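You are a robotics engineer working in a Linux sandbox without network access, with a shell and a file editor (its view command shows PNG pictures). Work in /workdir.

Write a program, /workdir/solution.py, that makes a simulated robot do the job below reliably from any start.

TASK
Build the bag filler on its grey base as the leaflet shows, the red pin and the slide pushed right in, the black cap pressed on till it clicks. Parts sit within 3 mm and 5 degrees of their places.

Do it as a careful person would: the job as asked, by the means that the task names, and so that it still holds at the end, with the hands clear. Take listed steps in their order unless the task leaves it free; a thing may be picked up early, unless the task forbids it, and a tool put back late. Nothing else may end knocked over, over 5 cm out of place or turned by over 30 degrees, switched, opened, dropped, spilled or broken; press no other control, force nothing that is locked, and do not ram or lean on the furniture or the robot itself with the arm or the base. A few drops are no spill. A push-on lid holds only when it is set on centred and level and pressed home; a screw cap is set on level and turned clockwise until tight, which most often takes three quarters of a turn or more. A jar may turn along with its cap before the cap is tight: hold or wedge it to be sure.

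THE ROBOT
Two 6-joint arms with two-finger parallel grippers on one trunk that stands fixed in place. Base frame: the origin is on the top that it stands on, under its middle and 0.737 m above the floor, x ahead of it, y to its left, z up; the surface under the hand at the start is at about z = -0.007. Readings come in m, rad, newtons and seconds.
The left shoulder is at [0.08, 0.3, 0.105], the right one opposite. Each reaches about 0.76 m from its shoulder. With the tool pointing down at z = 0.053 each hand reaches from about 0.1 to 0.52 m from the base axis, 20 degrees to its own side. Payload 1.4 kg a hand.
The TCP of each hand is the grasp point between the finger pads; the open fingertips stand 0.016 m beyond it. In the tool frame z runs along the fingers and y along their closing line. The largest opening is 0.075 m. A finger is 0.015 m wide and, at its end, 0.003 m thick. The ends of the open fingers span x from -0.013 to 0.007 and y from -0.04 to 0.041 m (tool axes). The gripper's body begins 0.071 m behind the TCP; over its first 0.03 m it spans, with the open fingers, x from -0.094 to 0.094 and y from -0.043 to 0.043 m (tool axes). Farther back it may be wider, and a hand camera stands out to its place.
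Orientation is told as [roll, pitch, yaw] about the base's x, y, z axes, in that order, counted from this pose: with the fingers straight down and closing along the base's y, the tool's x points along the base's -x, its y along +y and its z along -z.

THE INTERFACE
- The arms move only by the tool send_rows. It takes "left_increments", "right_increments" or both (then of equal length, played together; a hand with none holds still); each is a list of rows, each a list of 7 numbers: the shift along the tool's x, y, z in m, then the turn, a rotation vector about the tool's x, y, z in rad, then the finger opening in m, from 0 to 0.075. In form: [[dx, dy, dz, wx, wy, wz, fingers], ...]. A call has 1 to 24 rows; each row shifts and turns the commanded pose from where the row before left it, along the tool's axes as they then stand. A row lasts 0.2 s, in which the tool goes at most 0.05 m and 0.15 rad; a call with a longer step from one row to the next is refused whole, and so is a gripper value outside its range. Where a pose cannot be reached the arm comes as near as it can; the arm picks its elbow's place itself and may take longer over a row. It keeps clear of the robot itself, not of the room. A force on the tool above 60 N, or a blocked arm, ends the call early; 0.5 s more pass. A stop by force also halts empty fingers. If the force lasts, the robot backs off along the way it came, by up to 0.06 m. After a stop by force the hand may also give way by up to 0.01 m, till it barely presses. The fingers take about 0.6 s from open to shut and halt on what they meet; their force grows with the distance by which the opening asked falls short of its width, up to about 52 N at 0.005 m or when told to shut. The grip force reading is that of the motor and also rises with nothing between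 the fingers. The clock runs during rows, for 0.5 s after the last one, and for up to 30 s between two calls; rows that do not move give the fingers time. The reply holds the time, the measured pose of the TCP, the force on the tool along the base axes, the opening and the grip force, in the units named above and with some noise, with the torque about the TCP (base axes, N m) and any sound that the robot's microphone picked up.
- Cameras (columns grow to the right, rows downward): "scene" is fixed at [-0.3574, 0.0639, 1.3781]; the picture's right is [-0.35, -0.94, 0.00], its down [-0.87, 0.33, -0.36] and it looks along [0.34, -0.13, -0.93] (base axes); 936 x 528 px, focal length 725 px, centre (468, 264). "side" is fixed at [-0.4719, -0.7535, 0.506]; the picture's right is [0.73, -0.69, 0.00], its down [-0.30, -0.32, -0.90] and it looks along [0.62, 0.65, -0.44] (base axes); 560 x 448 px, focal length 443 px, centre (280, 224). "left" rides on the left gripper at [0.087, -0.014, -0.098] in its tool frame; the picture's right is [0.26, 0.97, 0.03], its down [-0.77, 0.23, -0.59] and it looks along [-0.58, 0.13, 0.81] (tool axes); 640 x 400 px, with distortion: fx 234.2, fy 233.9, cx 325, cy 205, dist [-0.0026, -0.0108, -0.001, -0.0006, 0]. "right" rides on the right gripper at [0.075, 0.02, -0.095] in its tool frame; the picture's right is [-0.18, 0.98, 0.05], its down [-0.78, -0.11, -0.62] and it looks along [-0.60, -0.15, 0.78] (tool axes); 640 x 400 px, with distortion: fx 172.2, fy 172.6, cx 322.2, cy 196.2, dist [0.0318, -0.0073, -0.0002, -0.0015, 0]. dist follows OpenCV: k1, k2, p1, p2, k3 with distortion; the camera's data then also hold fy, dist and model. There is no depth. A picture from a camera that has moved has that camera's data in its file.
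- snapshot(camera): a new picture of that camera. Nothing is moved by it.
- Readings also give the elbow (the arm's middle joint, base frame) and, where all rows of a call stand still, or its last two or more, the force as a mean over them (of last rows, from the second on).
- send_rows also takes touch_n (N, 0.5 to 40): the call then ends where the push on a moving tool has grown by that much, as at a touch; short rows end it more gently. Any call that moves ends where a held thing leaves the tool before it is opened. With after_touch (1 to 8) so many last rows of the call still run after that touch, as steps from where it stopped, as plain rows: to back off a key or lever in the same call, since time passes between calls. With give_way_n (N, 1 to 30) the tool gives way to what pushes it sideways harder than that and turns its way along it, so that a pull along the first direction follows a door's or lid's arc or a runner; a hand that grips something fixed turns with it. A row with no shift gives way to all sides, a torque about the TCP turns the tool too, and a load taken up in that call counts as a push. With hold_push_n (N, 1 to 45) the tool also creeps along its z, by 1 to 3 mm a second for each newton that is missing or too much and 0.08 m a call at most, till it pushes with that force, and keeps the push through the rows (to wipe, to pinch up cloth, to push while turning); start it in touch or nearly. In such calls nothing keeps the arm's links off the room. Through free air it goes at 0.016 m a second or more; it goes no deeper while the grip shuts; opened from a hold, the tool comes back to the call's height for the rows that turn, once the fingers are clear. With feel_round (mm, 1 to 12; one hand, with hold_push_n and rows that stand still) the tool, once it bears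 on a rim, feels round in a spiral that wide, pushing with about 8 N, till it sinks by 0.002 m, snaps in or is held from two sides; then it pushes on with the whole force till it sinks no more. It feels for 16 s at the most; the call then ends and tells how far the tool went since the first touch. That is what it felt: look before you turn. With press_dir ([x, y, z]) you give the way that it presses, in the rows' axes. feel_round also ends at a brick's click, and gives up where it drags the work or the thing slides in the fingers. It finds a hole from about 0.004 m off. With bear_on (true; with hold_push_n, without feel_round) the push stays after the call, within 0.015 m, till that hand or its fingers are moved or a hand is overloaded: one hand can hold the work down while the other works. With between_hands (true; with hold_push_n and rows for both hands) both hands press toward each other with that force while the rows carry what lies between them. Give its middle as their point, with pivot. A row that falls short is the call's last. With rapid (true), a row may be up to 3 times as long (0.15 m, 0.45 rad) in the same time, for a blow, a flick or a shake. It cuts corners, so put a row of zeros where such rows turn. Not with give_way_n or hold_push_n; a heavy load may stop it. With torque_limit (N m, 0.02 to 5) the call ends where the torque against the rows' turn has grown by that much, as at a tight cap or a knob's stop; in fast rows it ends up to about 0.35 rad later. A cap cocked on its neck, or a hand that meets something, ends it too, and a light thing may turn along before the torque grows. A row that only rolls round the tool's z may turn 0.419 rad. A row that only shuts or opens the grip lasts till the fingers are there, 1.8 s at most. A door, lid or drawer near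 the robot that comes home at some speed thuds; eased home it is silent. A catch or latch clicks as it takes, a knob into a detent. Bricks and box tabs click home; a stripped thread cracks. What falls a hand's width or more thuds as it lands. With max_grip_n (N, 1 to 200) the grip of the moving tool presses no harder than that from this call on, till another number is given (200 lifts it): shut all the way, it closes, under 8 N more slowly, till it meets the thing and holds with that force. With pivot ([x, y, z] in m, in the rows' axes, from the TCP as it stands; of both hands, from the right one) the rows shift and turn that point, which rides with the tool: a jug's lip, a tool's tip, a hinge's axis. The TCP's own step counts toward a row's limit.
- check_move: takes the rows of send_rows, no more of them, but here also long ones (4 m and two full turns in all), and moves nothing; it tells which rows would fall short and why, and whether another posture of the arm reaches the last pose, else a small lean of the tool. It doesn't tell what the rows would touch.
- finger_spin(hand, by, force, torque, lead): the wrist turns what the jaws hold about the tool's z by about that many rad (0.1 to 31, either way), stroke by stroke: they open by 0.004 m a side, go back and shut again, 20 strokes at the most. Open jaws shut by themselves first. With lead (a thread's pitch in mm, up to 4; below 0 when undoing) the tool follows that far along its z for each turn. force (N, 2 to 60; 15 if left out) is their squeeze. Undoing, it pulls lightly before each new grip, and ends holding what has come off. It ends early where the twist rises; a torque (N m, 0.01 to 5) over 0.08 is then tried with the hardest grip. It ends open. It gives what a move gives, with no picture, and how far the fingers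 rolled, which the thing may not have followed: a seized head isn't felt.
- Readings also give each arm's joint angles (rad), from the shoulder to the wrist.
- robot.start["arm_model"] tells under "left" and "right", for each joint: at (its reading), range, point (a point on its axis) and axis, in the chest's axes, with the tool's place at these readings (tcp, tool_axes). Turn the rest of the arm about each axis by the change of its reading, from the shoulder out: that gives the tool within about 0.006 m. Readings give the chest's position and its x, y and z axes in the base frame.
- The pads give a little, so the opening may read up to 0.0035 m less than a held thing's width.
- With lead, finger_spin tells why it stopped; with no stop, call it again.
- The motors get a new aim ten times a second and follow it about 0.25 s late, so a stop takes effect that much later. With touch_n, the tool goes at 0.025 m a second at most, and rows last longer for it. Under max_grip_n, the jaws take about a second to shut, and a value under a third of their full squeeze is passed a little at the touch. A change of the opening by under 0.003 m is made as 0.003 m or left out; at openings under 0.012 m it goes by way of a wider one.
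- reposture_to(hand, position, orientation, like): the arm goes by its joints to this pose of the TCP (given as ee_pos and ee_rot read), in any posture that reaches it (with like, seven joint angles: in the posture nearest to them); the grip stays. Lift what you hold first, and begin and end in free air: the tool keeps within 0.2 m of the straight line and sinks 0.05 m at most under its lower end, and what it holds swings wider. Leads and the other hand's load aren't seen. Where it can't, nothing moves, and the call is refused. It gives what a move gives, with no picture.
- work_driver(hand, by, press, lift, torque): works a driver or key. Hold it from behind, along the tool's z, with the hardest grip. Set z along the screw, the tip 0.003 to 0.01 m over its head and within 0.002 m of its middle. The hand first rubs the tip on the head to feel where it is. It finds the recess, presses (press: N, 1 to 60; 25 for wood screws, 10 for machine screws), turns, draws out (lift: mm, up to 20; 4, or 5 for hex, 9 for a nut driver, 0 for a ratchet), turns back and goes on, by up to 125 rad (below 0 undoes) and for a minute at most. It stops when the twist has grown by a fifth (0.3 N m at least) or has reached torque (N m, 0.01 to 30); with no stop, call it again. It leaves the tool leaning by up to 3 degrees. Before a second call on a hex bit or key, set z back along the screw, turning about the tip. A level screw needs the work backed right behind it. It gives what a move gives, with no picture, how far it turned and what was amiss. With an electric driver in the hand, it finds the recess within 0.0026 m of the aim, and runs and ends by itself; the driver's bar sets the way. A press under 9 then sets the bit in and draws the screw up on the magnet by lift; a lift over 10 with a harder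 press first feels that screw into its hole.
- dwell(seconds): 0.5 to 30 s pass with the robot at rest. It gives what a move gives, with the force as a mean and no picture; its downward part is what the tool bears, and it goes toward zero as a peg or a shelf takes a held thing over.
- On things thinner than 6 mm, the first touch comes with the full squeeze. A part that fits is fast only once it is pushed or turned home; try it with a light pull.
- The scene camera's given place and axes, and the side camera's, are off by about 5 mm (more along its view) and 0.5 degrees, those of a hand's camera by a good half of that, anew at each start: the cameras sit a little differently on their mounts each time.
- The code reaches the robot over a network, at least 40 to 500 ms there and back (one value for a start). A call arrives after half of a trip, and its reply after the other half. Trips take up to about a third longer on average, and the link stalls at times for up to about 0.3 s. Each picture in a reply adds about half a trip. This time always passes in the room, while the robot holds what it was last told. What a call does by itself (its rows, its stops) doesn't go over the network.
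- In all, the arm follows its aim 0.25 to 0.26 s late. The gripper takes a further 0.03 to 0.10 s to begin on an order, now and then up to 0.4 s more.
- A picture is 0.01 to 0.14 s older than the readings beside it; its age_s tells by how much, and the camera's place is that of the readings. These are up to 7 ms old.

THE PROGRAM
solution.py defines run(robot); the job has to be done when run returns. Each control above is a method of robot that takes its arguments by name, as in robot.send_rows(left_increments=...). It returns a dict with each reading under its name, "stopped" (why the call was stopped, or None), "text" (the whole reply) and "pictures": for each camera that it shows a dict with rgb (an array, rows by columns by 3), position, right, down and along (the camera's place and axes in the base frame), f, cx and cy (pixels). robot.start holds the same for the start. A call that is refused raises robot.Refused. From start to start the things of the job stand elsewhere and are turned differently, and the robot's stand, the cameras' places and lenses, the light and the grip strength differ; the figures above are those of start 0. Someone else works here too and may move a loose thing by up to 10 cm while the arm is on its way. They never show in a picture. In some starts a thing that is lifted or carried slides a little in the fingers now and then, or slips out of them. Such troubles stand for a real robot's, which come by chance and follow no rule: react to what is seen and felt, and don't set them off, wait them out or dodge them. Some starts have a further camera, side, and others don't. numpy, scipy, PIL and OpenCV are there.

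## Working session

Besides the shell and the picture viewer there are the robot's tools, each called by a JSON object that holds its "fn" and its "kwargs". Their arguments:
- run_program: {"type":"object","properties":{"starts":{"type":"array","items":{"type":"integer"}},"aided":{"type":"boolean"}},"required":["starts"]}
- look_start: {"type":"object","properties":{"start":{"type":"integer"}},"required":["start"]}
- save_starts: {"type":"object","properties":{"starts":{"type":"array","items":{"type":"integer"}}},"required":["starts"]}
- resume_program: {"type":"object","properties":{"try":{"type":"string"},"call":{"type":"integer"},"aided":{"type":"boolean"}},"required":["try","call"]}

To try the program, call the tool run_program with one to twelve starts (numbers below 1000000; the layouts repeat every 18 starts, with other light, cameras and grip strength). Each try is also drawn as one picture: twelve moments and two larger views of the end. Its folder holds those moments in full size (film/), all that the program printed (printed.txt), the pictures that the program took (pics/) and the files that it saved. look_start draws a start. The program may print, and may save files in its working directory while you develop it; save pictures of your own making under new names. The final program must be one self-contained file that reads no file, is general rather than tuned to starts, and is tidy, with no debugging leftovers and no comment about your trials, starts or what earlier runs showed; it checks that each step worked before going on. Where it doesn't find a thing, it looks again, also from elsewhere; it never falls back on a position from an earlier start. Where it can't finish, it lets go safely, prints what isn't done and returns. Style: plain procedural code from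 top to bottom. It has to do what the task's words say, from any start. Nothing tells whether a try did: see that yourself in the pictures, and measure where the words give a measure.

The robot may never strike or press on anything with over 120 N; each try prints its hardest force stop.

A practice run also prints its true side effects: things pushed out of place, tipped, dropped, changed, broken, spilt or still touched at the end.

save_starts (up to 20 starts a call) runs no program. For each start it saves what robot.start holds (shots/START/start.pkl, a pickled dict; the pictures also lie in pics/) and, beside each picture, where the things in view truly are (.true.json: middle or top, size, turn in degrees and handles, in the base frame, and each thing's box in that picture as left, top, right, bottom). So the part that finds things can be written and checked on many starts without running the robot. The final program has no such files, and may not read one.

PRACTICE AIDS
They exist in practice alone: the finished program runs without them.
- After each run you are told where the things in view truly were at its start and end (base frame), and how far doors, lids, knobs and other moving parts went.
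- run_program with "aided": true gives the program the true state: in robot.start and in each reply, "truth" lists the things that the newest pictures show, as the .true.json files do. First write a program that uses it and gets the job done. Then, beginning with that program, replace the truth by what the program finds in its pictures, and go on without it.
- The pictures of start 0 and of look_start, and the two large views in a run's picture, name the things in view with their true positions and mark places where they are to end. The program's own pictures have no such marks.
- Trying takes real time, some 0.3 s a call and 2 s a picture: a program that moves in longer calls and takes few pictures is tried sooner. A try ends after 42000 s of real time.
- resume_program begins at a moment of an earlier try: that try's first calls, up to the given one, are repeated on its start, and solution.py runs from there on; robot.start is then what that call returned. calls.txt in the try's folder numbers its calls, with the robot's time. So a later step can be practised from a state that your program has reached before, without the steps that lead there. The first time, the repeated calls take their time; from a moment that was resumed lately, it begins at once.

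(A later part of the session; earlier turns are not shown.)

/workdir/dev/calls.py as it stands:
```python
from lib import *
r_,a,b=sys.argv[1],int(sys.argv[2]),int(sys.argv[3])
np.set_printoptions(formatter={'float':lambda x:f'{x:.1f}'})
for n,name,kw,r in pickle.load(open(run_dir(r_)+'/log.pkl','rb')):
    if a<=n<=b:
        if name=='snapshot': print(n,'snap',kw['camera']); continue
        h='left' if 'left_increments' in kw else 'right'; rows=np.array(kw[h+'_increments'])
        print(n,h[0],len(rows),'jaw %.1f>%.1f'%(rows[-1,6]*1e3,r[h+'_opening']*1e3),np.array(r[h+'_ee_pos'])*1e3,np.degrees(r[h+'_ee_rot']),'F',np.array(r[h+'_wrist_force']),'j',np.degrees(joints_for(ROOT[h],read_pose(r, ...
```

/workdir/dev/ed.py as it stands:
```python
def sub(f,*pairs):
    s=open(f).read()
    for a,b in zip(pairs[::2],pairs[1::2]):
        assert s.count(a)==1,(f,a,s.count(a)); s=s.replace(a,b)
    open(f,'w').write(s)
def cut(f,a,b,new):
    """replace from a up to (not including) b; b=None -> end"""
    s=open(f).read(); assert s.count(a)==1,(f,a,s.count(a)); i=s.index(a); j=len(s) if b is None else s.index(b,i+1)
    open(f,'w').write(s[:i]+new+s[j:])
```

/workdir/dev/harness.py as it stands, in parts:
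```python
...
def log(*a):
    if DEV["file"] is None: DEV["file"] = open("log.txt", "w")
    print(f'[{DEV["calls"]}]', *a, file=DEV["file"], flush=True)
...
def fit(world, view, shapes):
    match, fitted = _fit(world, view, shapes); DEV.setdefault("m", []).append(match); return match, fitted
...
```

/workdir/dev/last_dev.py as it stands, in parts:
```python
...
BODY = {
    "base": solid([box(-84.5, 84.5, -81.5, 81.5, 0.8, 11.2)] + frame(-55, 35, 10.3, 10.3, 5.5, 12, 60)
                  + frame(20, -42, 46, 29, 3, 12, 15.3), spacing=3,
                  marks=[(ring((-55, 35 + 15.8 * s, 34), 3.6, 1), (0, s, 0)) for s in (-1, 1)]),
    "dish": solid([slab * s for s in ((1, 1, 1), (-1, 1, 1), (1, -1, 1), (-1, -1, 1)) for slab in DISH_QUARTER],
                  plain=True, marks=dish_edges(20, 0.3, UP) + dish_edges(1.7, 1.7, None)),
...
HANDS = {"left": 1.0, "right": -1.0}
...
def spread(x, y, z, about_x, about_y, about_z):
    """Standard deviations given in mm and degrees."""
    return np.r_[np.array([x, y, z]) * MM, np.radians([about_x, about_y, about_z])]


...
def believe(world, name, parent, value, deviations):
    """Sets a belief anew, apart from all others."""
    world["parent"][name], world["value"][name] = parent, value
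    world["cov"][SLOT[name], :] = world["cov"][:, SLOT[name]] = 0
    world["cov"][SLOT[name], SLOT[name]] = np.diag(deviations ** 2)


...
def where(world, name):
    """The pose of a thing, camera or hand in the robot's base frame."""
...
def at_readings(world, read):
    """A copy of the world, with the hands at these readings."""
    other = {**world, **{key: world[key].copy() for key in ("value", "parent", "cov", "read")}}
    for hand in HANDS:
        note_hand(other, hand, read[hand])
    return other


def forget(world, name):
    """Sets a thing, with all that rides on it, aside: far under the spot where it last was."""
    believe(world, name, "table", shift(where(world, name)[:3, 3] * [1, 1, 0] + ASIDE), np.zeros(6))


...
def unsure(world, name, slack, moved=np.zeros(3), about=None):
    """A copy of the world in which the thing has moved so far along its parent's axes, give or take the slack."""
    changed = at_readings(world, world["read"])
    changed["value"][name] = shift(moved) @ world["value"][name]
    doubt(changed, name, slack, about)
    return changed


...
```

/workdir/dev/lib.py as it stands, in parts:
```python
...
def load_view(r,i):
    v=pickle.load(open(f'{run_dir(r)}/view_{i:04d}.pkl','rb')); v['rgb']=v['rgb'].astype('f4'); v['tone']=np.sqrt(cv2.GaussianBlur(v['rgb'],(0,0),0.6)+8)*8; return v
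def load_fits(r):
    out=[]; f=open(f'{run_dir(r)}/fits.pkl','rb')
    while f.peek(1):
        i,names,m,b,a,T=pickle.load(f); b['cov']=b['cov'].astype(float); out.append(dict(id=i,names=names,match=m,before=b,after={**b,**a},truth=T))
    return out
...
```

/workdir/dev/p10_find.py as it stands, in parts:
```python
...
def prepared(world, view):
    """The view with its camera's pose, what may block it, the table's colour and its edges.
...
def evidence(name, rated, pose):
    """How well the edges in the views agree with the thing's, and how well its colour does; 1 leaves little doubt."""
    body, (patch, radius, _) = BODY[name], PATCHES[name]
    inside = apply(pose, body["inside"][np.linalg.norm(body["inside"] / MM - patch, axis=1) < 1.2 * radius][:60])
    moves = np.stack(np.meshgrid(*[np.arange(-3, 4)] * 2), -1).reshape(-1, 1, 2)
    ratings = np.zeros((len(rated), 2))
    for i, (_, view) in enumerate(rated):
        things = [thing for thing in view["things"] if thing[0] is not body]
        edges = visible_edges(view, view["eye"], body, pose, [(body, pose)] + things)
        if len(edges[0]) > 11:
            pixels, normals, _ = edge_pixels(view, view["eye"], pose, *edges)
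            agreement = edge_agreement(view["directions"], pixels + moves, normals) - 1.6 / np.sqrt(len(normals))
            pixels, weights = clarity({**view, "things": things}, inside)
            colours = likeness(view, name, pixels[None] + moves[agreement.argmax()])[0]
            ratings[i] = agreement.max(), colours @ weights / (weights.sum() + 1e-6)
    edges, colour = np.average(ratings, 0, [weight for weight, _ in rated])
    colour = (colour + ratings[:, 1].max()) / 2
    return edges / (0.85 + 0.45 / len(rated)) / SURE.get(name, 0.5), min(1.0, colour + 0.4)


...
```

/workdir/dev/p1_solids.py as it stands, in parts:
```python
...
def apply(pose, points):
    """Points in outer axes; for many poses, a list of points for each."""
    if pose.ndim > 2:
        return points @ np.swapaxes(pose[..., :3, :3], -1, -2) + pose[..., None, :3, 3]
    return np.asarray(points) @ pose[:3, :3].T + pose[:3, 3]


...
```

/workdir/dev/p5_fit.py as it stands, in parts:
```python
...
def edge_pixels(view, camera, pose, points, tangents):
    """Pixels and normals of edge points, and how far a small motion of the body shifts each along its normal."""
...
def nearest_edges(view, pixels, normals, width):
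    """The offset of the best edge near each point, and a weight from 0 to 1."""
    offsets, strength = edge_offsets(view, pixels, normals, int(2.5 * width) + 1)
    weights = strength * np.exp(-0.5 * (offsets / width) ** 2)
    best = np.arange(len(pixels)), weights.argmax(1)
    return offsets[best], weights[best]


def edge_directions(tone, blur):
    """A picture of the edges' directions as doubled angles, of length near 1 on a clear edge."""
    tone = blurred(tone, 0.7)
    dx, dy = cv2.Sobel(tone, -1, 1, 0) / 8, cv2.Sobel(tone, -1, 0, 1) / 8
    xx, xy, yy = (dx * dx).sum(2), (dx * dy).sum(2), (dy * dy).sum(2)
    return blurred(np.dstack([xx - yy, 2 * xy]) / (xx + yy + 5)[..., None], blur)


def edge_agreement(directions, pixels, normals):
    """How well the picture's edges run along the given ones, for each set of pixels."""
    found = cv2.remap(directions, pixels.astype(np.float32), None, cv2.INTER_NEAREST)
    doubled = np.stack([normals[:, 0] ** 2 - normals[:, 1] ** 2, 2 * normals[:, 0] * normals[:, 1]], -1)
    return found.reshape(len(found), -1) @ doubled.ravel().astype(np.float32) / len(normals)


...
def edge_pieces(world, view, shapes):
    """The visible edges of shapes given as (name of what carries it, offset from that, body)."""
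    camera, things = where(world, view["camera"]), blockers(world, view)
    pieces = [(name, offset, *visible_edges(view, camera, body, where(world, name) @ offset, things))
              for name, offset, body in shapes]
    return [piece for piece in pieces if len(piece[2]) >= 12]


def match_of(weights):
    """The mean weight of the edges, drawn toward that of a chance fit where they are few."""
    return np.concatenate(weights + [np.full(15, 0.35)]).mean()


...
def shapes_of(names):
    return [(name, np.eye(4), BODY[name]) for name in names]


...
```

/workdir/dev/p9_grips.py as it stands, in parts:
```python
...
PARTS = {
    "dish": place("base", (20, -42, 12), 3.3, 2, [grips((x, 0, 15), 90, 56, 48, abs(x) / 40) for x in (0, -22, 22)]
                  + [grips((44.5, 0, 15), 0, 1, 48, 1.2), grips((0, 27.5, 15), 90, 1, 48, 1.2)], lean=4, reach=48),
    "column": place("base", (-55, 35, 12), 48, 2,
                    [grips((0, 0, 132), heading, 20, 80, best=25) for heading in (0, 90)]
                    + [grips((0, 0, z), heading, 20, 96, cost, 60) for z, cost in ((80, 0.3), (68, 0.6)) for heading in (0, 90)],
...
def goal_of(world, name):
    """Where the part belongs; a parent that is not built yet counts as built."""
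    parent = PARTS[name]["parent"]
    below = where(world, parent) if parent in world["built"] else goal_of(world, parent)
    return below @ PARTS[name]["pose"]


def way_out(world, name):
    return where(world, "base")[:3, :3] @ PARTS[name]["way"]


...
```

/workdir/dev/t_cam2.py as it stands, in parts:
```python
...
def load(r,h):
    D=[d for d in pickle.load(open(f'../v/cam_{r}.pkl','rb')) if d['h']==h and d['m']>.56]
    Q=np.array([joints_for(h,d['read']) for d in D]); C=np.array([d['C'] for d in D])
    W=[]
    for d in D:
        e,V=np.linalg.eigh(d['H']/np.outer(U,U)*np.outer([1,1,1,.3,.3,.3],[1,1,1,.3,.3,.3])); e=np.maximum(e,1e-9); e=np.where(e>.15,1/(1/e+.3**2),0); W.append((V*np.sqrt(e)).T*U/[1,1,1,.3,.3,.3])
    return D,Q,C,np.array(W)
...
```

```bash
cd /workdir/dev; export OMP_NUM_THREADS=1 OPENBLAS_NUM_THREADS=1; python3 calls.py 039_start213 167 184; echo;  python3 calls.py 039_start209 116 186; cd ../runs;  awk -F'[][]' '$2>=173 && $2<=200' 039_start209/log.txt | grep -v "base+" | cut -c1-150 | head -50
```

```text
167 snap right
168 r 10 jaw 28.0>28.3 [164.6 295.5 33.5] [58.4 4.3 13.4] F [-0.6 -0.3 -0.6] j [68 50 -9 -3 31 73] 
169 snap right
170 r 10 jaw 28.0>28.3 [161.9 313.2 25.7] [58.5 4.1 13.6] F [-0.9 -1.3 1.1] j [ 69  54 -15  -1  31  73] 
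171 r 9 jaw 28.0>28.3 [161.3 315.2 25.9] [58.9 4.1 13.5] F [-1.3 -2.3 -0.2] j [ 69  54 -15  -2  31  74] 
172 r 1 jaw 0.0>16.4 [160.1 316.3 27.2] [59.3 3.9 13.6] F [-0.3 0.0 0.2] j [ 70  54 -15  -3  31  74] 
173 r 12 jaw 0.0>16.4 [160.0 315.3 69.6] [58.7 4.1 13.6] F [-0.7 -0.9 -1.1] j [ 70  50 -19   5  31  74] 
174 snap right
175 r 13 jaw 0.0>16.4 [159.2 316.4 33.2] [59.4 3.9 13.7] F [-0.8 -0.8 0.4] j [ 70  53 -15  -2  31  74] 
176 r 9 jaw 0.0>16.4 [159.7 316.7 31.9] [59.7 3.8 13.9] F [-1.1 -3.7 0.6] j [ 70  54 -15  -2  31  74] 
177 r 2 jaw 0.0>16.4 [160.1 316.7 32.0] [59.7 3.8 13.9] F [-1.1 -2.4 0.6] j [ 70  54 -15  -2  31  74] 
178 r 1 jaw 28.0>28.3 [159.2 318.9 37.1] [60.5 3.6 14.3] F [1.7 2.0 1.2] j [ 70  54 -16  -3  31  74] 
179 r 11 jaw 28.0>28.3 [169.1 279.6 51.7] [60.1 4.0 14.2] F [-0.4 -0.5 -1.8] j [67 45 -4 -4 34 72] 
180 snap right
181 snap scene
182 r 6 jaw 28.0>28.3 [190.4 255.0 130.9] [45.0 28.0 6.1] F [1.8 1.6 1.6] j [ 62  48 -32  42  42  81] 
183 r 1 jaw 75.0>74.9 [189.6 255.1 129.3] [44.5 28.7 5.9] F [-0.4 -1.8 -0.5] j [ 62  48 -33  42  42  81] 
184 snap right

116 l 15 jaw 75.0>75.0 [358.1 302.8 535.9] [28.0 -83.3 -27.9] F [0.3 -2.2 -0.6] j [  0  -9 -49  63   0   3] 
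117 r 1 jaw 28.0>27.6 [246.1 -173.5 104.7] [-1.3 63.8 -97.1] F [0.1 1.9 -0.6] j [-14  -5  57  53  63  73] 
118 r 24 jaw 28.0>27.6 [332.8 -68.1 87.5] [32.8 -43.3 38.3] F [-4.0 -1.8 -0.8] j [ 24   1  33  21  42 -14] 
119 r 19 jaw 28.0>27.6 [218.6 250.5 90.4] [-56.0 -6.7 -176.1] F [-0.3 -3.4 0.2] j [ 72  28  10  -2  22 -97] 
120 r 10 jaw 28.0>27.6 [217.7 253.9 65.2] [-53.9 -6.9 -175.7] F [-0.6 -0.1 0.0] j [ 72  31  10  -2  22 -98] 
121 r 9 jaw 28.0>27.6 [213.0 253.6 64.9] [-53.9 -7.2 -175.2] F [0.4 1.2 -0.3] j [ 72  31  10  -2  22 -98] 
122 snap right
123 r 10 jaw 28.0>27.6 [202.4 274.2 52.8] [-54.2 -6.1 -174.7] F [-0.4 1.1 0.1] j [ 74  36   7  -4  20 -98] 
124 snap right
125 r 10 jaw 28.0>27.6 [199.0 291.4 43.0] [-54.2 -6.0 -174.7] F [-0.8 -3.8 1.8] j [ 75  40   2  -4  19 -97] 
126 r 2 jaw 28.0>27.6 [199.0 291.4 43.0] [-54.2 -6.0 -174.7] F [-1.1 -4.8 1.6] j [ 75  40   2  -4  19 -97] 
127 r 11 jaw 28.0>27.6 [202.4 258.8 62.4] [-53.4 -6.1 -174.5] F [0.1 -1.1 -1.4] j [ 74  32  10  -2  21 -99] 
128 snap scene
129 l 15 jaw 75.0>75.0 [224.4 323.1 83.3] [-6.6 16.9 61.0] F [-1.4 0.2 -1.3] j [ 30  -6  35  72 -14 -30] 
130 snap left
131 l 15 jaw 75.0>75.0 [344.2 389.8 537.4] [24.7 -83.6 -7.3] F [-0.4 -1.0 -3.3] j [ 17  -8 -50  63   1   3] 
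132 r 13 jaw 28.0>27.6 [223.3 265.0 95.6] [-0.5 -57.2 90.8] F [-1.0 -1.7 -0.4] j [ 70  35  -8   8  17 -12] 
133 r 1 jaw 75.0>75.0 [223.2 265.1 95.1] [-0.1 -57.0 90.4] F [-0.2 -1.7 0.9] j [ 70  35  -8   8  17 -11] 
134 r 10 jaw 75.0>75.0 [227.1 261.4 66.8] [1.8 -54.1 88.1] F [-0.7 -2.2 -0.1] j [ 70  38  -8   8  17 -11] 
135 snap right
136 r 10 jaw 75.0>75.0 [225.8 283.2 53.8] [3.6 -54.4 86.9] F [1.5 -1.1 -0.4] j [ 70  43 -14   9  17 -10] 
137 snap right
138 r 10 jaw 75.0>75.0 [223.4 301.3 39.1] [4.2 -54.4 86.2] F [-1.9 -2.1 -0.5] j [ 71  48 -20   9  16  -9] 
139 r 1 jaw 0.0>52.9 [223.5 301.2 39.2] [4.2 -54.4 86.1] F [0.4 -1.2 -0.4] j [ 71  48 -19   8  16  -9] 
140 r 12 jaw 0.0>52.9 [224.1 300.0 83.3] [4.4 -54.0 86.0] F [0.8 3.4 0.1] j [ 71  46 -26  18  16  -9] 
141 snap right
142 r 24 jaw 0.0>52.9 [366.8 -85.7 119.2] [41.3 36.5 -52.1] F [1.5 0.3 -0.4] j [12  2 39 16 44 92] 
143 r 6 jaw 0.0>52.9 [324.4 -130.8 67.6] [13.2 51.0 -85.1] F [-0.8 0.0 1.1] j [  3   1  53  17  50 103] 
144 snap right
145 r 2 jaw 0.0>52.9 [309.7 -134.4 47.3] [0.1 48.7 -95.7] F [-0.9 2.0 -0.2] j [  3   4  53  23  48 103] 
146 r 9 jaw 0.0>52.9 [305.2 -135.4 46.6] [-0.3 48.3 -96.0] F [0.5 0.3 0.2] j [  3   3  54  24  48 103] 
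147 snap right
148 l 18 jaw 75.0>75.0 [286.5 -83.4 82.0] [33.4 -47.0 -143.9] F [-0.7 1.0 1.0] j [-49  11  26  12 -41  64] 
149 snap left
150 r 10 jaw 0.0>52.9 [305.3 -135.4 35.6] [4.4 43.5 -93.7] F [1.9 -0.9 0.1] j [  5   0  56  19  42 106] 
151 r 9 jaw 0.0>52.9 [304.5 -135.1 34.0] [3.2 43.3 -94.5] F [1.9 -3.1 1.1] j [  5   1  56  20  42 106] 
152 r 10 jaw 0.0>52.9 [303.8 -135.0 33.3] [3.3 43.3 -94.6] F [4.9 -3.4 1.1] j [  5   1  57  19  42 106] 
153 r 10 jaw 0.0>52.9 [303.4 -134.7 31.6] [2.0 43.3 -95.0] F [3.9 -1.6 1.2] j [  5   2  56  21  42 106] 
154 r 12 jaw 0.0>52.9 [313.3 -135.4 30.1] [1.9 43.2 -95.1] F [-1.8 0.2 -0.2] j [  5   4  54  21  42 105] 
155 r 11 jaw 0.0>52.9 [311.9 -136.9 39.1] [1.3 54.3 -95.7] F [-0.9 -0.6 5.7] j [  1   8  56  15  54 103] 
156 r 9 jaw 0.0>52.9 [312.0 -136.7 39.1] [1.8 54.3 -95.7] F [1.3 -6.9 13.8] j [  1   7  57  14  53 104] 
157 r 10 jaw 0.0>52.9 [310.9 -136.2 38.9] [1.9 54.5 -95.0] F [-0.9 -7.6 17.0] j [  1   8  56  14  54 103] 
158 r 10 jaw 0.0>52.9 [310.2 -134.8 38.2] [2.5 53.9 -94.1] F [-0.1 -6.1 17.2] j [  1   8  56  14  53 103] 
159 snap right
160 l 3 jaw 75.0>75.0 [299.3 -85.2 78.2] [11.7 -54.5 -130.3] F [-0.8 1.2 -0.2] j [-45  24   7  35 -51  67] 
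161 snap left
162 r 10 jaw 0.0>52.9 [311.4 -135.1 42.4] [6.0 55.0 -93.1] F [0.4 -9.6 15.7] j [  1   5  59   9  54 106] 
163 r 11 jaw 0.0>52.9 [311.3 -132.6 39.4] [4.2 54.5 -94.3] F [1.0 -14.0 27.7] j [  2   6  59   9  53 106] 
164 r 11 jaw 0.0>52.9 [310.2 -130.2 37.5] [2.4 53.8 -94.1] F [0.7 -12.7 26.2] j [  3   8  57  13  53 104] 
165 r 11 jaw 0.0>52.9 [309.0 -129.4 38.3] [3.8 53.8 -92.7] F [1.9 -9.9 23.5] j [  3   7  57  12  53 104] 
166 r 13 jaw 0.0>52.9 [312.2 -129.3 40.3] [2.7 54.3 -93.9] F [-1.2 -0.7 1.5] j [  3   7  56  13  53 105] 
167 l 17 jaw 75.0>75.0 [356.4 301.5 536.8] [28.2 -83.7 -28.4] F [-0.8 -1.1 -3.2] j [  0  -9 -48  62   0   3] 
168 r 24 jaw 0.0>52.9 [295.6 209.6 154.9] [32.5 -47.7 45.9] F [-3.0 -5.0 -0.5] j [ 58  31 -16  23  23   9] 
169 r 4 jaw 0.0>52.9 [220.3 304.4 140.9] [-2.4 -57.7 93.4] F [-0.6 -3.7 -0.3] j [ 72  43 -31  22  16 -12] 
170 snap right
171 r 2 jaw 0.0>52.9 [220.6 304.7 64.5] [2.1 -51.3 89.7] F [-3.9 -9.0 -1.0] j [ 72  50 -31  21  16 -12] 
172 snap right
173 r 10 jaw 0.0>52.9 [223.8 304.9 44.6] [2.2 -50.9 89.7] F [0.4 0.4 -0.3] j [ 71  51 -29  19  16 -12] 
174 r 9 jaw 0.0>52.9 [224.7 304.6 43.7] [4.5 -51.3 87.2] F [1.0 1.8 0.0] j [ 71  51 -28  18  17 -10] 
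175 r 9 jaw 0.0>52.9 [224.4 303.2 42.4] [4.5 -50.8 87.4] F [-1.1 -2.6 -1.0] j [ 71  51 -28  18  17 -11] 
176 r 9 jaw 0.0>52.9 [224.7 304.9 47.3] [4.1 -51.3 87.8] F [-1.4 -4.0 -0.8] j [ 71  51 -29  19  17 -11] 
177 r 8 jaw 0.0>52.9 [225.3 308.1 41.2] [3.6 -52.5 88.2] F [-0.1 -1.2 1.2] j [ 71  51 -27  15  17 -11] 
178 r 2 jaw 0.0>52.9 [225.6 308.7 42.1] [3.5 -52.8 88.3] F [0.2 2.7 0.3] j [ 71  51 -27  15  17 -11] 
179 r 1 jaw 75.0>75.0 [225.3 308.4 41.8] [3.6 -52.7 88.3] F [0.6 -1.0 -0.5] j [ 71  51 -27  15  17 -11] 
180 r 11 jaw 75.0>75.0 [227.7 274.0 66.2] [3.7 -52.6 88.3] F [0.2 0.1 -0.7] j [ 69  42 -16  14  18 -12] 
181 snap right
182 snap scene
183 r 12 jaw 75.0>75.0 [205.5 265.6 124.4] [45.1 -12.4 -7.3] F [3.1 5.1 0.9] j [ 72  34 -14  24  -1  73] 
184 snap right
185 snap scene
186 r 2 jaw 75.0>75.0 [171.0 235.2 150.4] [37.3 -14.6 -4.5] F [0.8 -1.6 -2.0] j [ 75  29 -18  40  -5  73] 
[181]  clings? [18.1 17.4] 45.178898506097866
[184]  see r184 pin 46 46 NOT SEEN [0.0 0.0 0.0 0.0 0.0 0.0] err [-94.7 -229.0 20.1] yaw 25.7 tilt 90.5/90
[185]  find pin 0.00 0s [210.3 299.8 -5009.6]
[188]  find pin 0.00 1s [210.3 299.8 -5009.6]
[191]  find pin 0.00 1s [210.3 299.8 -5009.6]
[194]  find pin 0.00 1s [210.3 299.8 -5009.6]
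[197]  find pin 0.00 2s [210.3 299.8 -5009.6]
[200]  find pin 0.00 2s [210.3 299.8 -5009.6]
```

```bash
cd /workdir/runs; python3 - <<'E'
import cv2,glob,numpy as np
ims=[]
for r in ('039_start213','039_start209'):
    f=sorted(glob.glob(r+'/pics/*scene.png'))[-1]; ims.append(cv2.imread(f)[60:500,:640])
import pickle
v=pickle.load(open('039_start213/view_0174.pkl','rb')); print(v['f'])
ims.append(cv2.resize(v['rgb'].astype('u1')[...,::-1],(640,440)))
v=pickle.load(open('039_start213/view_0180.pkl','rb'))
ims.append(cv2.resize(v['rgb'].astype('u1')[...,::-1],(640,440)))
cv2.imwrite('../v/a.png',np.vstack([np.hstack(ims[:2]),np.hstack(ims[2:])]))
E
```

```text
[214.7 214.9]
```

View /workdir/v/a.png

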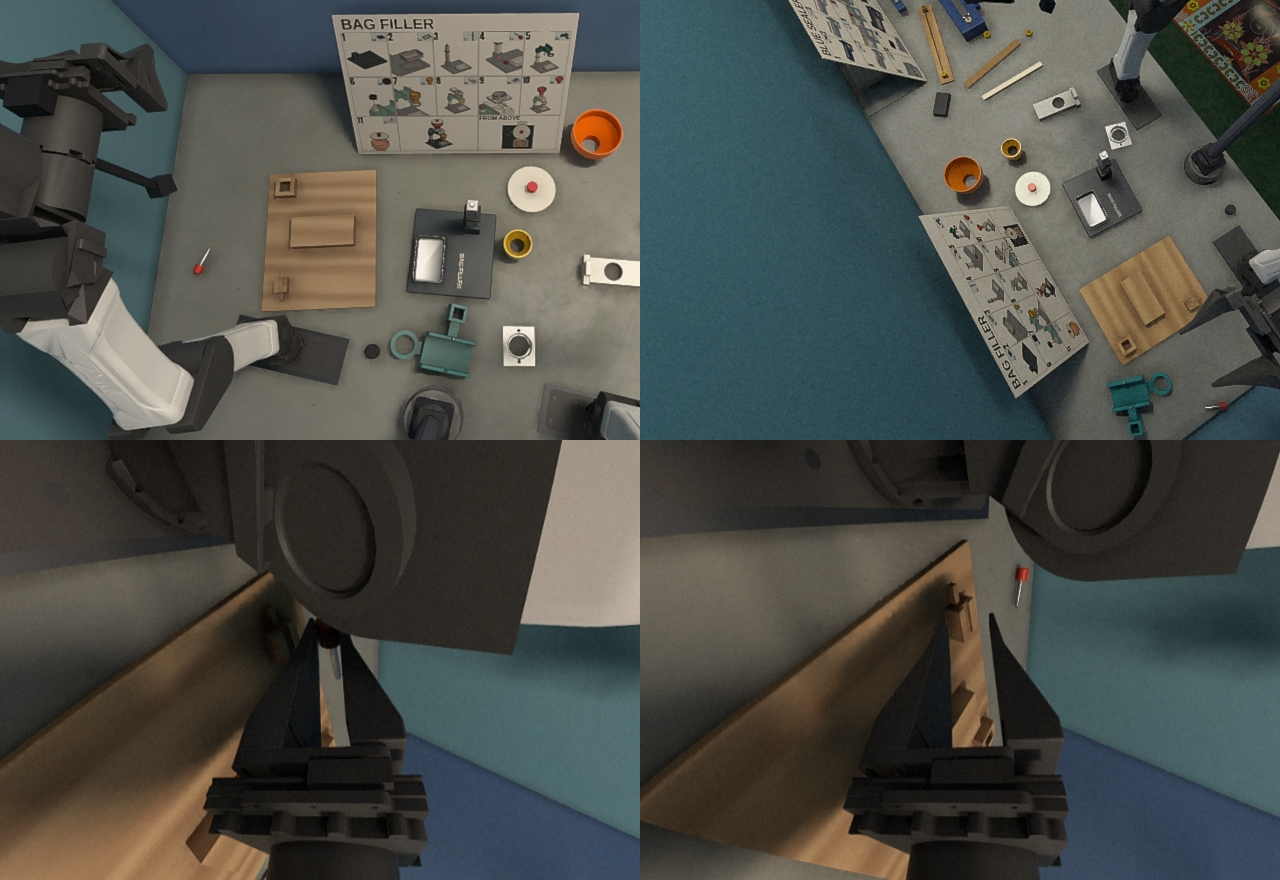

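```bash
cd /workdir/runs; awk -F'[][]' '$2>=165 && $2<=336' 039_start215/log.txt | grep -v "base+" | grep -vE "^\[[0-9]+\]     [0-9]" | cut -c1-135 | head -90
```

```text
[165]  see l164,r165 column 81/75 81/75 80/75 moved [0.4 -0.6 -0.5 -0.4 0.2 -0.3] err [-1.1 0.5 -1.2] yaw 0.3 tilt 0.4/0
[165] let go True [0.2 0.2 0.3 -0.0 -0.1 0.1] 0.12615732907669125
[165] let go True [0.2 0.2 0.3 -0.0 -0.1 0.1] 0.12615732907669125
[165] == checkpoint pin 641s
[169]  see l169 pin 74 74 moved [0.1 -0.4 -0.2 -0.0 0.1 0.1] err [0.8 3.5 -1.8] yaw 0.5 tilt 89.9/90
[169] pin left cost 3.0 spots 0 [2.7 0.0 6.8] [-0.0 0.9 0.4] [-1.0 -0.0 -0.0]
[174]  see l174 pin 76 77 moved [1.1 0.2 -0.2 -0.0 -0.1 0.3] err [1.8 3.9 -2.0] yaw 0.8 tilt 89.8/90
[176]  see l176 pin 74 74 moved [0.4 0.1 -0.1 0.0 -0.0 -0.1] err [2.2 4.0 -2.1] yaw 0.7 tilt 89.8/90
[180]  see l180 pin 72 75 69 43 moved [1.2 0.5 -0.3 0.0 -0.3 0.3] err [2.8 4.0 -2.2] yaw 0.0 tilt 89.7/90
[182]  see l182 pin 75 75 75 47 moved [0.4 0.2 -0.1 -0.0 0.1 -0.1] err [3.2 3.0 -0.9] yaw -4.7 tilt 84.0/96
[183]     send_rows {} stopped in row 2 (left hand): the held thing left the tool; the commanded pose is now the measured one
[183] the pin has slipped out of the fingers
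[183] let go False [0.0 0.0 0.0 0.0 0.0 0.0] 4.336808689942018e-15
[186]  see l186 pin 49 57 51 moved [-10.2 1.3 1.1 -0.5 5.6 1.5] err [-15.4 -61.0 22.1] yaw 31.0 tilt 95.6/90
[186] let go True [-2.3 -10.0 1.2 -5.6 0.0 1.5] 6.362853595036307
[190]  see l190 pin 39 NOT SEEN [0.0 0.0 0.0 0.0 0.0 0.0] err [-15.6 -60.8 22.1] yaw 31.0 tilt 95.6/90
[191]  press left 1.0716911944764014 [-0.6 -0.1 0.8] [-15.2 0.8 1.7 -0.0 -0.1 -0.0]
[198]  see l198 pin 43 50 51 moved [-32.3 -2.4 2.6 -0.3 2.9 -1.1] err [-37.8 -64.7 24.8] yaw 28.7 tilt 92.9/90
[198] pressed [-0.9 -32.4 2.6 -2.9 -0.0 -1.1] 20.286165458980832
[202]  see l202 pin 35 NOT SEEN [0.0 0.0 0.0 0.0 0.0 0.0] err [-37.4 -64.7 24.8] yaw 28.6 tilt 92.8/90
[204]  press left 1.212742675534276 [-0.6 -0.4 0.7] [-36.7 -2.9 4.1 -0.1 -0.2 -0.0]
[210]  see r210 pin 43 38 43 NOT SEEN [0.0 0.0 0.0 0.0 0.0 0.0] err [-4.3 -63.3 23.7] yaw 29.7 tilt 90.0/90
[210] pressed [0.0 0.0 0.0 0.0 0.0 0.0] 2.1371292823031576e-14
[214]  see l214 pin 32 NOT SEEN [0.0 0.0 0.0 0.0 0.0 0.0] err [-4.4 -63.3 23.7] yaw 29.7 tilt 90.0/90
[216]  press left 0.9858159232849386 [-0.6 0.1 0.8] [-5.9 0.2 -0.7 -0.2 -0.0 0.2]
[223]  see l223 pin 42 49 54 moved [-0.5 3.1 3.3 0.4 -4.4 -1.7] err [-5.3 -59.6 29.0] yaw 28.0 tilt 85.6/90
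[223] pressed [-3.1 -0.2 3.3 4.4 -0.0 -1.7] 2.049018248937123
[227]  see l227 pin 44 NOT SEEN [0.0 0.0 0.0 0.0 0.0 0.0] err [-5.6 -59.6 29.0] yaw 27.9 tilt 85.6/90
[229]  press left 0.9918213324250356 [-0.6 0.1 0.8] [-5.4 2.6 2.9 -0.0 -0.2 0.0]
[236]  see l236 pin 43 49 48 moved [-13.6 -1.4 -0.0 -0.1 0.5 1.1] err [-19.0 -63.6 23.4] yaw 30.5 tilt 90.5/90
[236] pressed [0.1 -13.6 -0.0 -0.5 -0.0 1.0] 8.527978807766328
[236] pin right cost 4.3 spots 0 [-5.9 -0.0 7.2] [-0.0 1.0 0.1] [1.0 0.0 0.0]
[242]  see r242 pin 28 39 NOT SEEN [0.0 0.0 0.0 0.0 0.0 0.0] err [-19.0 -63.6 23.5] yaw 30.2 tilt 90.5/90
[245]  see r245 pin 24 43 43 NOT SEEN [0.0 0.0 0.0 0.0 0.0 0.0] err [-19.6 -64.5 23.5] yaw 30.1 tilt 90.5/90
[245] let go False [0.1 -13.7 -0.0 -0.8 30.0 0.9] 8.536782446347994
[247]  see l247 pin 30 38 42 NOT SEEN [0.0 0.0 0.0 0.0 0.0 0.0] err [-18.3 -64.7 23.5] yaw 29.8 tilt 90.5/90
[247] let go False [0.1 -13.7 -0.0 -0.8 30.0 0.9] 8.543009427730686
[250]  see r250 pin 50 53 54 moved [-3.2 0.3 0.7 -0.0 0.0 -1.6] err [-20.9 -65.2 24.2] yaw 28.3 tilt 90.6/90
[256]  see l256 pin 35 NOT SEEN [0.0 0.0 0.0 0.0 0.0 0.0] err [-20.5 -65.0 24.2] yaw 28.5 tilt 90.5/90
[258]  press left 1.1111166878431216 [-0.6 -0.2 0.8] [-21.3 -2.7 0.4 -0.1 -0.0 0.0]
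[264]  see r264 pin 57 51 54 moved [5.5 0.2 0.0 -0.1 0.8 -1.2] err [2.2 -63.9 23.4] yaw 28.3 tilt 90.8/90
[264] pressed [0.3 5.5 0.0 -0.8 0.0 -1.1] 3.4586736936609186
[268]  see l268 pin 32 NOT SEEN [0.0 0.0 0.0 0.0 0.0 0.0] err [1.7 -63.9 23.4] yaw 28.4 tilt 90.8/90
[270]  press left 0.9801849366504874 [-0.6 0.1 0.8] [0.9 0.8 -0.2 0.2 -0.0 0.0]
[277]  see l277 pin 43 53 52 moved [-10.4 -0.7 0.8 -0.0 0.3 -0.2] err [-15.6 -63.8 24.5] yaw 29.2 tilt 90.3/90
[277] pressed [-0.3 -10.4 0.8 -0.3 0.0 -0.2] 6.522916470443557
[281]  see l281 pin 36 NOT SEEN [0.0 0.0 0.0 0.0 0.0 0.0] err [-15.2 -63.9 24.5] yaw 29.2 tilt 90.3/90
[284]  press left 1.08622708331169 [-0.6 -0.1 0.8] [-15.2 -0.8 1.0 0.2 0.2 -0.2]
[290]  see r290 pin 57 63 59 moved [17.2 1.5 -0.5 -0.1 1.0 -0.3] err [12.2 -61.4 22.8] yaw 29.1 tilt 91.0/90
[290] pressed [0.1 17.3 -0.5 -1.0 -0.0 -0.3] 10.816480118712487
[294]  see l294 pin 0 NOT SEEN [0.0 0.0 0.0 0.0 0.0 0.0] err [12.4 -61.4 22.8] yaw 29.1 tilt 91.0/90
[297]  press left 1.0055094328422376 [-0.6 0.0 0.8] [11.3 0.8 -0.8 0.1 0.1 -0.1]
[304]  see l304 pin 46 57 51 moved [17.8 1.7 0.3 0.1 -0.6 -0.3] err [12.9 -60.6 24.4] yaw 29.4 tilt 89.4/90
[304] pressed [0.1 17.8 0.3 0.6 0.0 -0.3] 11.145908404278359
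[304] pin right cost 18.8 spots 0 [-2.7 -0.0 9.8] [-0.0 0.9 0.4] [1.0 0.0 0.0]
[309]  see r309 pin 44 38 NOT SEEN [0.0 0.0 0.0 0.0 0.0 0.0] err [12.9 -60.6 24.4] yaw 29.8 tilt 89.4/90
[312]  see r312 pin 19 43 39 NOT SEEN [0.0 0.0 0.0 0.0 0.0 0.0] err [12.9 -61.2 24.4] yaw 29.5 tilt 89.4/90
[312] let go False [0.1 17.8 0.3 0.7 30.0 -0.1] 11.12814063324984
[314]  see l314 pin 0 0 44 NOT SEEN [0.0 0.0 0.0 0.0 0.0 0.0] err [14.0 -61.8 24.5] yaw 29.3 tilt 89.4/90
[314] let go False [0.1 17.8 0.3 0.7 30.0 -0.1] 11.125965878614918
[317]  see r317 pin 63 69 53 moved [12.6 3.2 -1.6 -0.2 1.3 1.4] err [26.6 -57.8 22.3] yaw 30.0 tilt 90.7/90
[323]  see l323 pin 0 NOT SEEN [0.0 0.0 0.0 0.0 0.0 0.0] err [25.8 -57.6 22.3] yaw 30.1 tilt 90.7/90
[326]  press left 1.514646728788767 [-0.4 0.5 0.8] [24.4 5.4 -1.5 0.4 -0.0 0.2]
[332]  see r332 pin 61 59 62 moved [0.5 -0.0 -1.0 -0.1 0.7 -0.2] err [-0.9 -62.1 22.5] yaw 28.3 tilt 90.7/90
[332] pressed [0.1 0.5 -1.0 -0.7 0.0 -0.2] 0.5122150336984352
[335]  see l335 dish 88 88 87 moved [0.2 -0.1 -0.1 -0.1 -0.1 0.1] err [-2.2 -0.9 -1.1] yaw -0.6 tilt 0.6/0
[335] still dish [-0.5 0.0 -0.3 -0.2 -0.3 -0.6] 0.1954451409621051
[335] == checkpoint head 1114s
```

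```bash
cd /workdir/dev; export OMP_NUM_THREADS=1 OPENBLAS_NUM_THREADS=1; grep -n "fits.pkl" -B12 -A12 harness.py | cut -c1-200; cat > t_phantom.py <<'E'
"""collects fits of parts at their places, where they truly are and where they are not"""
from lib import *
def one(r):
    F=load_fits(r); out=[]; rng=np.random.default_rng(0); done=set(); by={}
    for f in F:
        if f['names'][0]!='base' or f['id'] in done or f['match']<.55 or len(f['after']['doubtful'])>3: continue
        done.add(f['id']); w=f['after']; rest=[n for n in PARTS if n not in w['built']]
        if not rest: continue
        n=rest[0]; T=f['truth']
        if n not in T: there=None
        else: there=np.linalg.norm(np.array(T[n]['centre'])-apply(goal_of(w,n),BODY[n]['middle']))
        if there is not None and there<.012 and w['parent'][n] not in HANDS:
            by.setdefault((n,True),[]).append(f)
            if len(rest)>1: by.setdefault((rest[1],False),[]).append(f)
    for (n,real),fs in by.items():
        for f in [fs[i] for i in rng.permutation(len(fs))[:2]]:
            v=load_view(r,f['id'])
            if v['camera']=='scene camera': continue
            w=at_readings({**f['after'],'read':v['read']},v['read']); p=PARTS[n]
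            believe(w,n,p['parent'],p['pose'],spread(2,2,2,3,3,3))
            slack=spread(2, 4, 2, 2, 2, 2) if n == "pin" else spread(4, 4, 4, 6, 6, 6)
            raised = where(w, p["parent"])[:3, :3].T @ way_out(w, n) * p["depth"] / 2
            res=[fit(x,v,shapes_of([n])) for x in (w,unsure(w,n,slack),unsure(w,n,2*slack,raised))]
            k=np.argmax([m-.05*(i>0) for i,(m,_) in enumerate(res)]); m,a=res[k]
            out.append((r,f['id'],n,real,m,{**a,'cov':a['cov'].astype('f2'),'robot':None}))
    return out
if __name__=='__main__':
    from multiprocessing import Pool
    R=[d.split('/')[-1] for d in sorted(glob.glob('/workdir/runs/03[69]*')) if os.path.exists(d+'/log.pkl')]
    with Pool(2) as p: A=sum(p.map(one,R),[])
    pickle.dump(A,open('phantom.pkl','wb'))
    for n in PARTS:
        for real in (True,False): print(n,real,np.sort([int(a[4]*100) for a in A if a[2]==n and a[3]==real]))
E
python3 -c "
from lib import *
f=load_fits('039_start211')[200]; print(f['names'],type(f['truth']),list(f['truth'])[:3],f['after'].keys())"
```

```text
42-    view = _see(world, camera); view["id"] = DEV["calls"]
43-    if not DEV.get("nopics"):
44-        _pk.dump({**view, "rgb": view["rgb"].astype("u1"), "tone": None}, open(f'view_{view["id"]:04d}.pkl', "wb"))
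45-    del view["rgb"]
46-    return view
47-_rec = recognise
48-def small(w): return {k: (dict(w[k]) if isinstance(w[k], dict) else w[k].astype("f4") if k == "cov" else w[k]) for k in ("value", "parent", "read", "opening", "mount", "cov")}
49-def fit(world, view, shapes):
50-    match, fitted = _fit(world, view, shapes); DEV.setdefault("m", []).append(match); return match, fitted
51-def recognise(world, views, names, others=(), **kw):
52-    before = small(world); was = where(world, names[0]); DEV["m"] = []; ok = _rec(world, views, names, others, **kw)
53-    if not DEV.get("mute"):
54:        with open("fits.pkl", "ab") as f:
55-            for v in views: _pk.dump((v.get("id"), names, max(DEV["m"]), before, {k: v for k, v in small(world).items() if k != "cov"}, DEV["truth"]), f)
56-        ms = " ".join("/".join(f"{m * 100:.0f}" for m in DEV["m"][i:i + len(views)]) for i in range(0, len(DEV["m"]), len(views)))
57-        if not (DEV.get("brief") and ok and names[0] == "base"): log(" see", ",".join(v["camera"][0] + str(v.get("id")) for v in views), names[0] + "+" * (len(names) - 1), ms, "moved" if ok else "N
58-    return ok
59-def finish():
60-    _pk.dump(DEV["log"], open("log.pkl", "wb")); log("end", f'{_time.time() - DEV["t0"]:.0f}s', DEV["pics"], "pics")
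61-def from_truth(world):
62-    ts = world["robot"].start["truth"]; ts = ts["things"] if isinstance(ts, dict) else ts
63-    T = {n: t for t in ts for n, k in TRUE.items() if k == t["name"]}; T = {**KNOWN, **T}
64-    z = T["base"]["foot_top_z"][0]; d = spread(5, 5, .3, .2, .2, 2)
65-    for n, t in T.items():
66-        p = shift(0, 0, -z) @ true_pose(n, t)Traceback (most recent call last):
  File "<string>", line 3, in <module>
    f=load_fits('039_start211')[200]; print(f['names'],type(f['truth']),list(f['truth'])[:3],f['after'].keys())
      ~~~~~~~~~~~~~~~~~~~~~~~~~^^^^^
IndexError: list index out of range
```

```bash
cd /workdir/dev; export OMP_NUM_THREADS=1 OPENBLAS_NUM_THREADS=1; python3 -c "
from lib import *
f=load_fits('039_start211')[50]; print(f['names'],type(f['truth']),list(f['truth'])[:3],f['after'].keys())"
python3 - <<'E'
from ed import *
sub('t_phantom.py'," or len(f['after']['doubtful'])>3","","w=f['after']; rest","w=f['after']; w['built']=list(f['names']); rest","f['names'][0]!='base'","list(f['names'])!=['base',*PARTS][:len(f['names'])]")
E
time python3 t_phantom.py
```

```text
['pin'] <class 'dict'> ['base', 'dish', 'column'] dict_keys(['value', 'parent', 'read', 'opening', 'mount', 'cov'])
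dish True [59 61 67 70 70 75 75 76 77 77 77 78 79 79 80 81 81 81 81 84 84 85 85 85 85 85 86 86 86 87 88 88 88]
dish False []
column True [64 64 66 67 67 67 68 69 70 71 72 72 72 73 73 74 75 75 75 76 76 79 79 80 80 81 81 81 82 83 83 84]
column False [ 0  0  0  0  0  0  0 29 29 29 29 30 30 30 31 33 33 35 36 39 39 40 40 40 42 44 51 52 53 55 55 56 62]
pin True [57 58 61 61 62 64 65 65 66 67 68 68 68 68 68 70 70 70 70 70 71 73 74 75 77 78]
pin False [ 0 32 40 43 44 44 45 47 48 49 49 50 50 50 51 51 51 51 51 52 52 53 53 54 55 55 55 56 56 56 57 62]
head True [63 63 64 65 65 67 68 70 72 72 72 73 73 73 75 75 75 76 76 77 79 79 79 79 80 80 80 81 83]
head False [ 0 18 21 22 23 24 25 26 27 27 29 29 32 32 32 33 34 34 35 35 36 37 37 39 45 64]
cap True [62 64 66 66 67 68 68 68 69 69 70 70 70 70 72 74 75 75 75 75 75 76 76 76 77 79 79 80 81 82]
cap False [44 50 50 52 52 52 55 57 58 59 59 60 60 60 61 62 62 62 63 64 64 64 65 66 68 69 70 73 73]
spout True [68 70 71 71 72 72 72 73 74 74 74 75 75 76 77 77 77 78 79 80 81 81 82 82 82 82 82 83 83 83]
spout False [ 0  0  0  0 21 30 31 31 33 33 34 37 38 39 39 40 41 42 42 43 44 44 44 46 46 47 47 48 67 71]
slide True [62 64 66 67 68 70 71 71 73 73 74 75 77 77 78 78 81 81 81 83 84 85 85 85 85 86 86 86 88 89]
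slide False [36 39 44 46 47 48 48 49 49 49 51 52 52 52 53 53 53 54 55 57 57 58 58 59 59 60 60 61 62 66]
cover True [59 59 60 61 61 61 62 63 63 64 64 65 65 66 66 67 68 68 69 69 71 71 72 72 73 73 74 76 76 76]
cover False [ 0  0  0 26 34 35 37 39 40 42 44 44 46 47 48 51 51 52 53 54 58 58 60 61 65 66 67 69 73 74]
hopper True [64 65 66 67 68 68 68 68 69 69 69 70 71 71 72 72 73 74 74 75 75 77 79 79 81 81 82 82 83 83]
hopper False [20 21 21 24 24 26 27 29 29 30 30 30 31 31 33 33 33 35 35 37 38 39 42 42 44 45 46 46 48 66]
lid True [63 63 66 66 69 69 69 69 70 70 71 72 72 73 73 73 73 73 74 74 75 75 75 75 76 76 77 80 80 81]
lid False [40 40 41 43 44 44 44 45 46 47 47 47 48 50 50 51 51 51 52 54 55 56 57 60 61 61 63 63 64 72]
real	2m14.519s
user	4m9.144s
sys	0m5.257s
```

```bash
cd /workdir/dev; export OMP_NUM_THREADS=1 OPENBLAS_NUM_THREADS=1; cat > t.py <<'E'
from lib import *
def drawn(world, view, names):
    camera=where(world,view['camera'])
    found=[np.hstack(edge_pixels(view,camera,where(world,n),*e)[:2]) for n,_,*e in edge_pieces(world,view,shapes_of(names))]
    return np.vstack(found+[np.zeros((0,4))])
def one(a):
    r,i,n,real,m,w=a; v=load_view(r,i); w={**w,'cov':w['cov'].astype(float)}
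    wo=at_readings(w,w['read']); forget(wo,n)
    own,rest,bare=drawn(w,v,[n]),drawn(w,v,w['built']),drawn(wo,v,w['built'])
    key=lambda e:np.c_[e[:,:2],3*(e[:,2]**2-e[:,3]**2),6*e[:,2]*e[:,3]]
    def only(a,b):
        if not len(a) or not len(b): return np.zeros(0)
        d=a[:,None,:2]-b[:,:2]; across=np.abs((d*b[:,2:]).sum(2)); same=(across<1.5)&(np.linalg.norm(d,axis=2)<6)&(np.abs(a[:,2:]@b[:,2:].T)>.9)
        e=a[~same.any(1)]
        return nearest_edges(v,e[:,:2],e[:,2:],1.0)[1] if len(e) else np.zeros(0)
    nov,hid=only(own,bare),only(bare,np.vstack([own,rest]))
    D=edge_directions(v['tone'],.4)
    def agree(a,b):
        if not len(a) or not len(b): return 0,0
        d=a[:,None,:2]-b[:,:2]; across=np.abs((d*b[:,2:]).sum(2)); same=(across<1.5)&(np.linalg.norm(d,axis=2)<6)&(np.abs(a[:,2:]@b[:,2:].T)>.9)
        e=a[~same.any(1)]
        return (edge_agreement(D,e[None,:,:2],e[:,2:])[0] if len(e) else 0),len(e)
    return r,i,n,real,m,nov,hid,agree(own,bare),agree(bare,np.vstack([own,rest]))
from multiprocessing import Pool
A=[a for a in pickle.load(open('phantom.pkl','rb')) if a[4]>.43]
with Pool(2) as p: B=p.map(one,A)
pickle.dump(B,open('ph2.pkl','wb'))
for n in list(PARTS)[1:]:
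    for real in (True,False):
        S=[b for b in B if b[2]==n and b[3]==real]
        f=lambda x:np.sort(np.round(np.array(x)*100).astype(int))[slice(0,6) if real else slice(-6,None)]
        print(n,real,f([match_of([b[5]]) for b in S]),f([match_of([b[5]])-match_of([b[6]]) for b in S]),f([b[7][0]*b[7][1]/(b[7][1]+10) for b in S]),f([b[7][0]*b[7][1]/(b[7][1]+10)-b[8][0]*b[8][1]/(b[8][1]+10) for b in S]))
E
time python3 t.py
```

```text
column True [65 65 66 67 67 67] [16 18 34 36 38 40] [48 50 50 50 51 52] [16 25 29 34 34 37]
column False [44 49 53 55 55 58] [ 8  9 10 17 25 27] [ 6 10 26 28 30 48] [-3  6 11 30 35 40]
pin True [52 61 61 61 62 62] [10 25 25 26 27 27] [26 30 32 37 40 42] [18 19 24 26 30 36]
pin False [52 54 54 55 57 59] [22 22 22 24 24 26] [33 34 34 37 41 41] [32 35 37 41 41 41]
head True [63 63 64 67 67 67] [47 47 48 50 50 51] [55 57 58 60 60 61] [51 55 57 57 57 59]
head False [35 44] [-13   0] [ 0 18] [-26   0]
cap True [61 64 64 66 68 68] [36 39 39 40 40 41] [37 51 54 56 58 59] [43 50 52 53 55 57]
cap False [62 63 64 65 72 74] [28 31 31 32 43 45] [43 45 46 47 47 63] [40 45 46 47 48 50]
spout True [66 67 68 70 71 72] [40 41 44 47 48 48] [57 63 63 64 65 65] [45 46 48 50 51 55]
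spout False [38 39 44 48 53 61] [ 0  0 15 21 21 30] [24 28 34 55 57 64] [ 3  9 32 40 48 66]
slide True [59 64 64 66 67 68] [24 30 36 39 42 42] [47 50 51 52 52 52] [44 45 47 51 53 54]
slide False [51 51 52 55 56 62] [ 0  4  5  5  7 27] [34 35 36 37 42 46] [ 3  6 15 19 28 42]
cover True [49 55 56 57 58 59] [29 30 30 33 34 36] [38 39 41 42 44 44] [21 22 22 30 32 32]
cover False [53 53 58 61 70 74] [16 19 20 23 26 39] [40 45 46 48 62 62] [28 30 31 37 62 62]
hopper True [65 66 66 68 69 70] [41 41 43 44 45 45] [59 59 60 61 62 62] [61 62 63 64 65 66]
hopper False [43 46 46 47 48 68] [-21 -18 -13  -8  -4   8] [11 16 19 21 22 34] [-51 -30 -28 -26 -12  19]
lid True [55 57 64 66 68 70] [38 43 44 47 50 52] [60 61 62 65 65 66] [32 45 46 47 47 50]
lid False [60 61 61 63 67 72] [25 26 26 28 32 37] [54 54 55 60 60 64] [54 54 55 60 60 64]
real	0m37.269s
user	1m3.105s
sys	0m4.002s
```

```bash
cd /workdir/dev; export OMP_NUM_THREADS=1 OPENBLAS_NUM_THREADS=1; cp t.py t_novel.py; cat > t.py <<'E'
from lib import *
import lib
exec(open('p10_find.py').read().replace('min(1.0, colour + 0.4)','colour'),lib.__dict__)
def one(a):
    r,i,n,real,m,w=a; v=load_view(r,i); w={**w,'cov':w['cov'].astype(float),'fallen':{}}
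    c=lib.prepared(w,v)
    return lib.evidence(n,[(1.0,c)],where(w,n)) if c else (np.nan,np.nan)
from multiprocessing import Pool
A=[a for a in pickle.load(open('phantom.pkl','rb')) if a[4]>.43]
with Pool(2) as p: B=p.map(one,A)
pickle.dump(B,open('ph3.pkl','wb'))
print('nan',np.isnan(B).mean())
for n in list(PARTS)[1:]:
    for real in (True,False):
        S=np.array([b for a,b in zip(A,B) if a[2]==n and a[3]==real and not np.isnan(b[0])])
        f=lambda x:np.sort(np.round(np.array(x)*100).astype(int))[slice(0,8) if real else slice(-8,None)]
        print(n,real,f(S[:,0]),f(S[:,1]))
E
time python3 t.py
```

```text
nan 0.013043478260869565
column True [78 78 80 81 83 83 84 84] [40 41 44 46 49 50 50 51]
column False [-12  -1   4  32  32  35  54  81] [ 0  0  0  0  4 21 27 97]
pin True [44 45 54 57 65 81 83 84] [29 37 43 48 54 65 65 74]
pin False [48 49 56 60 64 66 72 78] [0 0 0 0 0 0 0 0]
head True [90 92 94 94 96 97 98 98] [90 92 97 97 97 98 98 98]
head False [23 89] [ 0 82]
cap True [66 70 71 75 75 77 77 78] [59 70 83 86 87 87 88 89]
cap False [40 42 49 50 51 54 59 80] [25 26 27 27 29 65 74 97]
spout True [100 102 104 108 110 110 111 112] [53 78 80 84 85 86 87 88]
spout False [ 35  52  62  80  88  91  96 111] [0 0 0 0 0 0 0 0]
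slide True [56 61 65 67 68 78 81 82] [ 0  0  0  0  0  0  0 15]
slide False [54 56 56 57 58 62 62 63] [12 14 14 18 18 20 20 21]
cover True [58 64 65 67 68 70 70 71] [88 90 92 94 94 95 95 95]
cover False [63 65 69 72 73 78 83 88] [ 88  91  92  93  94 100 100 100]
hopper True [68 74 74 74 74 79 82 83] [62 67 71 72 76 78 80 81]
hopper False [ 1 10 14 20 23 36] [0 0 0 0 0 2]
lid True [84 90 92 92 93 94 94 95] [ 6 10 20 23 36 36 50 60]
lid False [69 71 72 73 77 81 81 85] [ 3  4  6  7  7 11 19 44]
real	0m10.851s
user	0m16.779s
sys	0m3.275s
```

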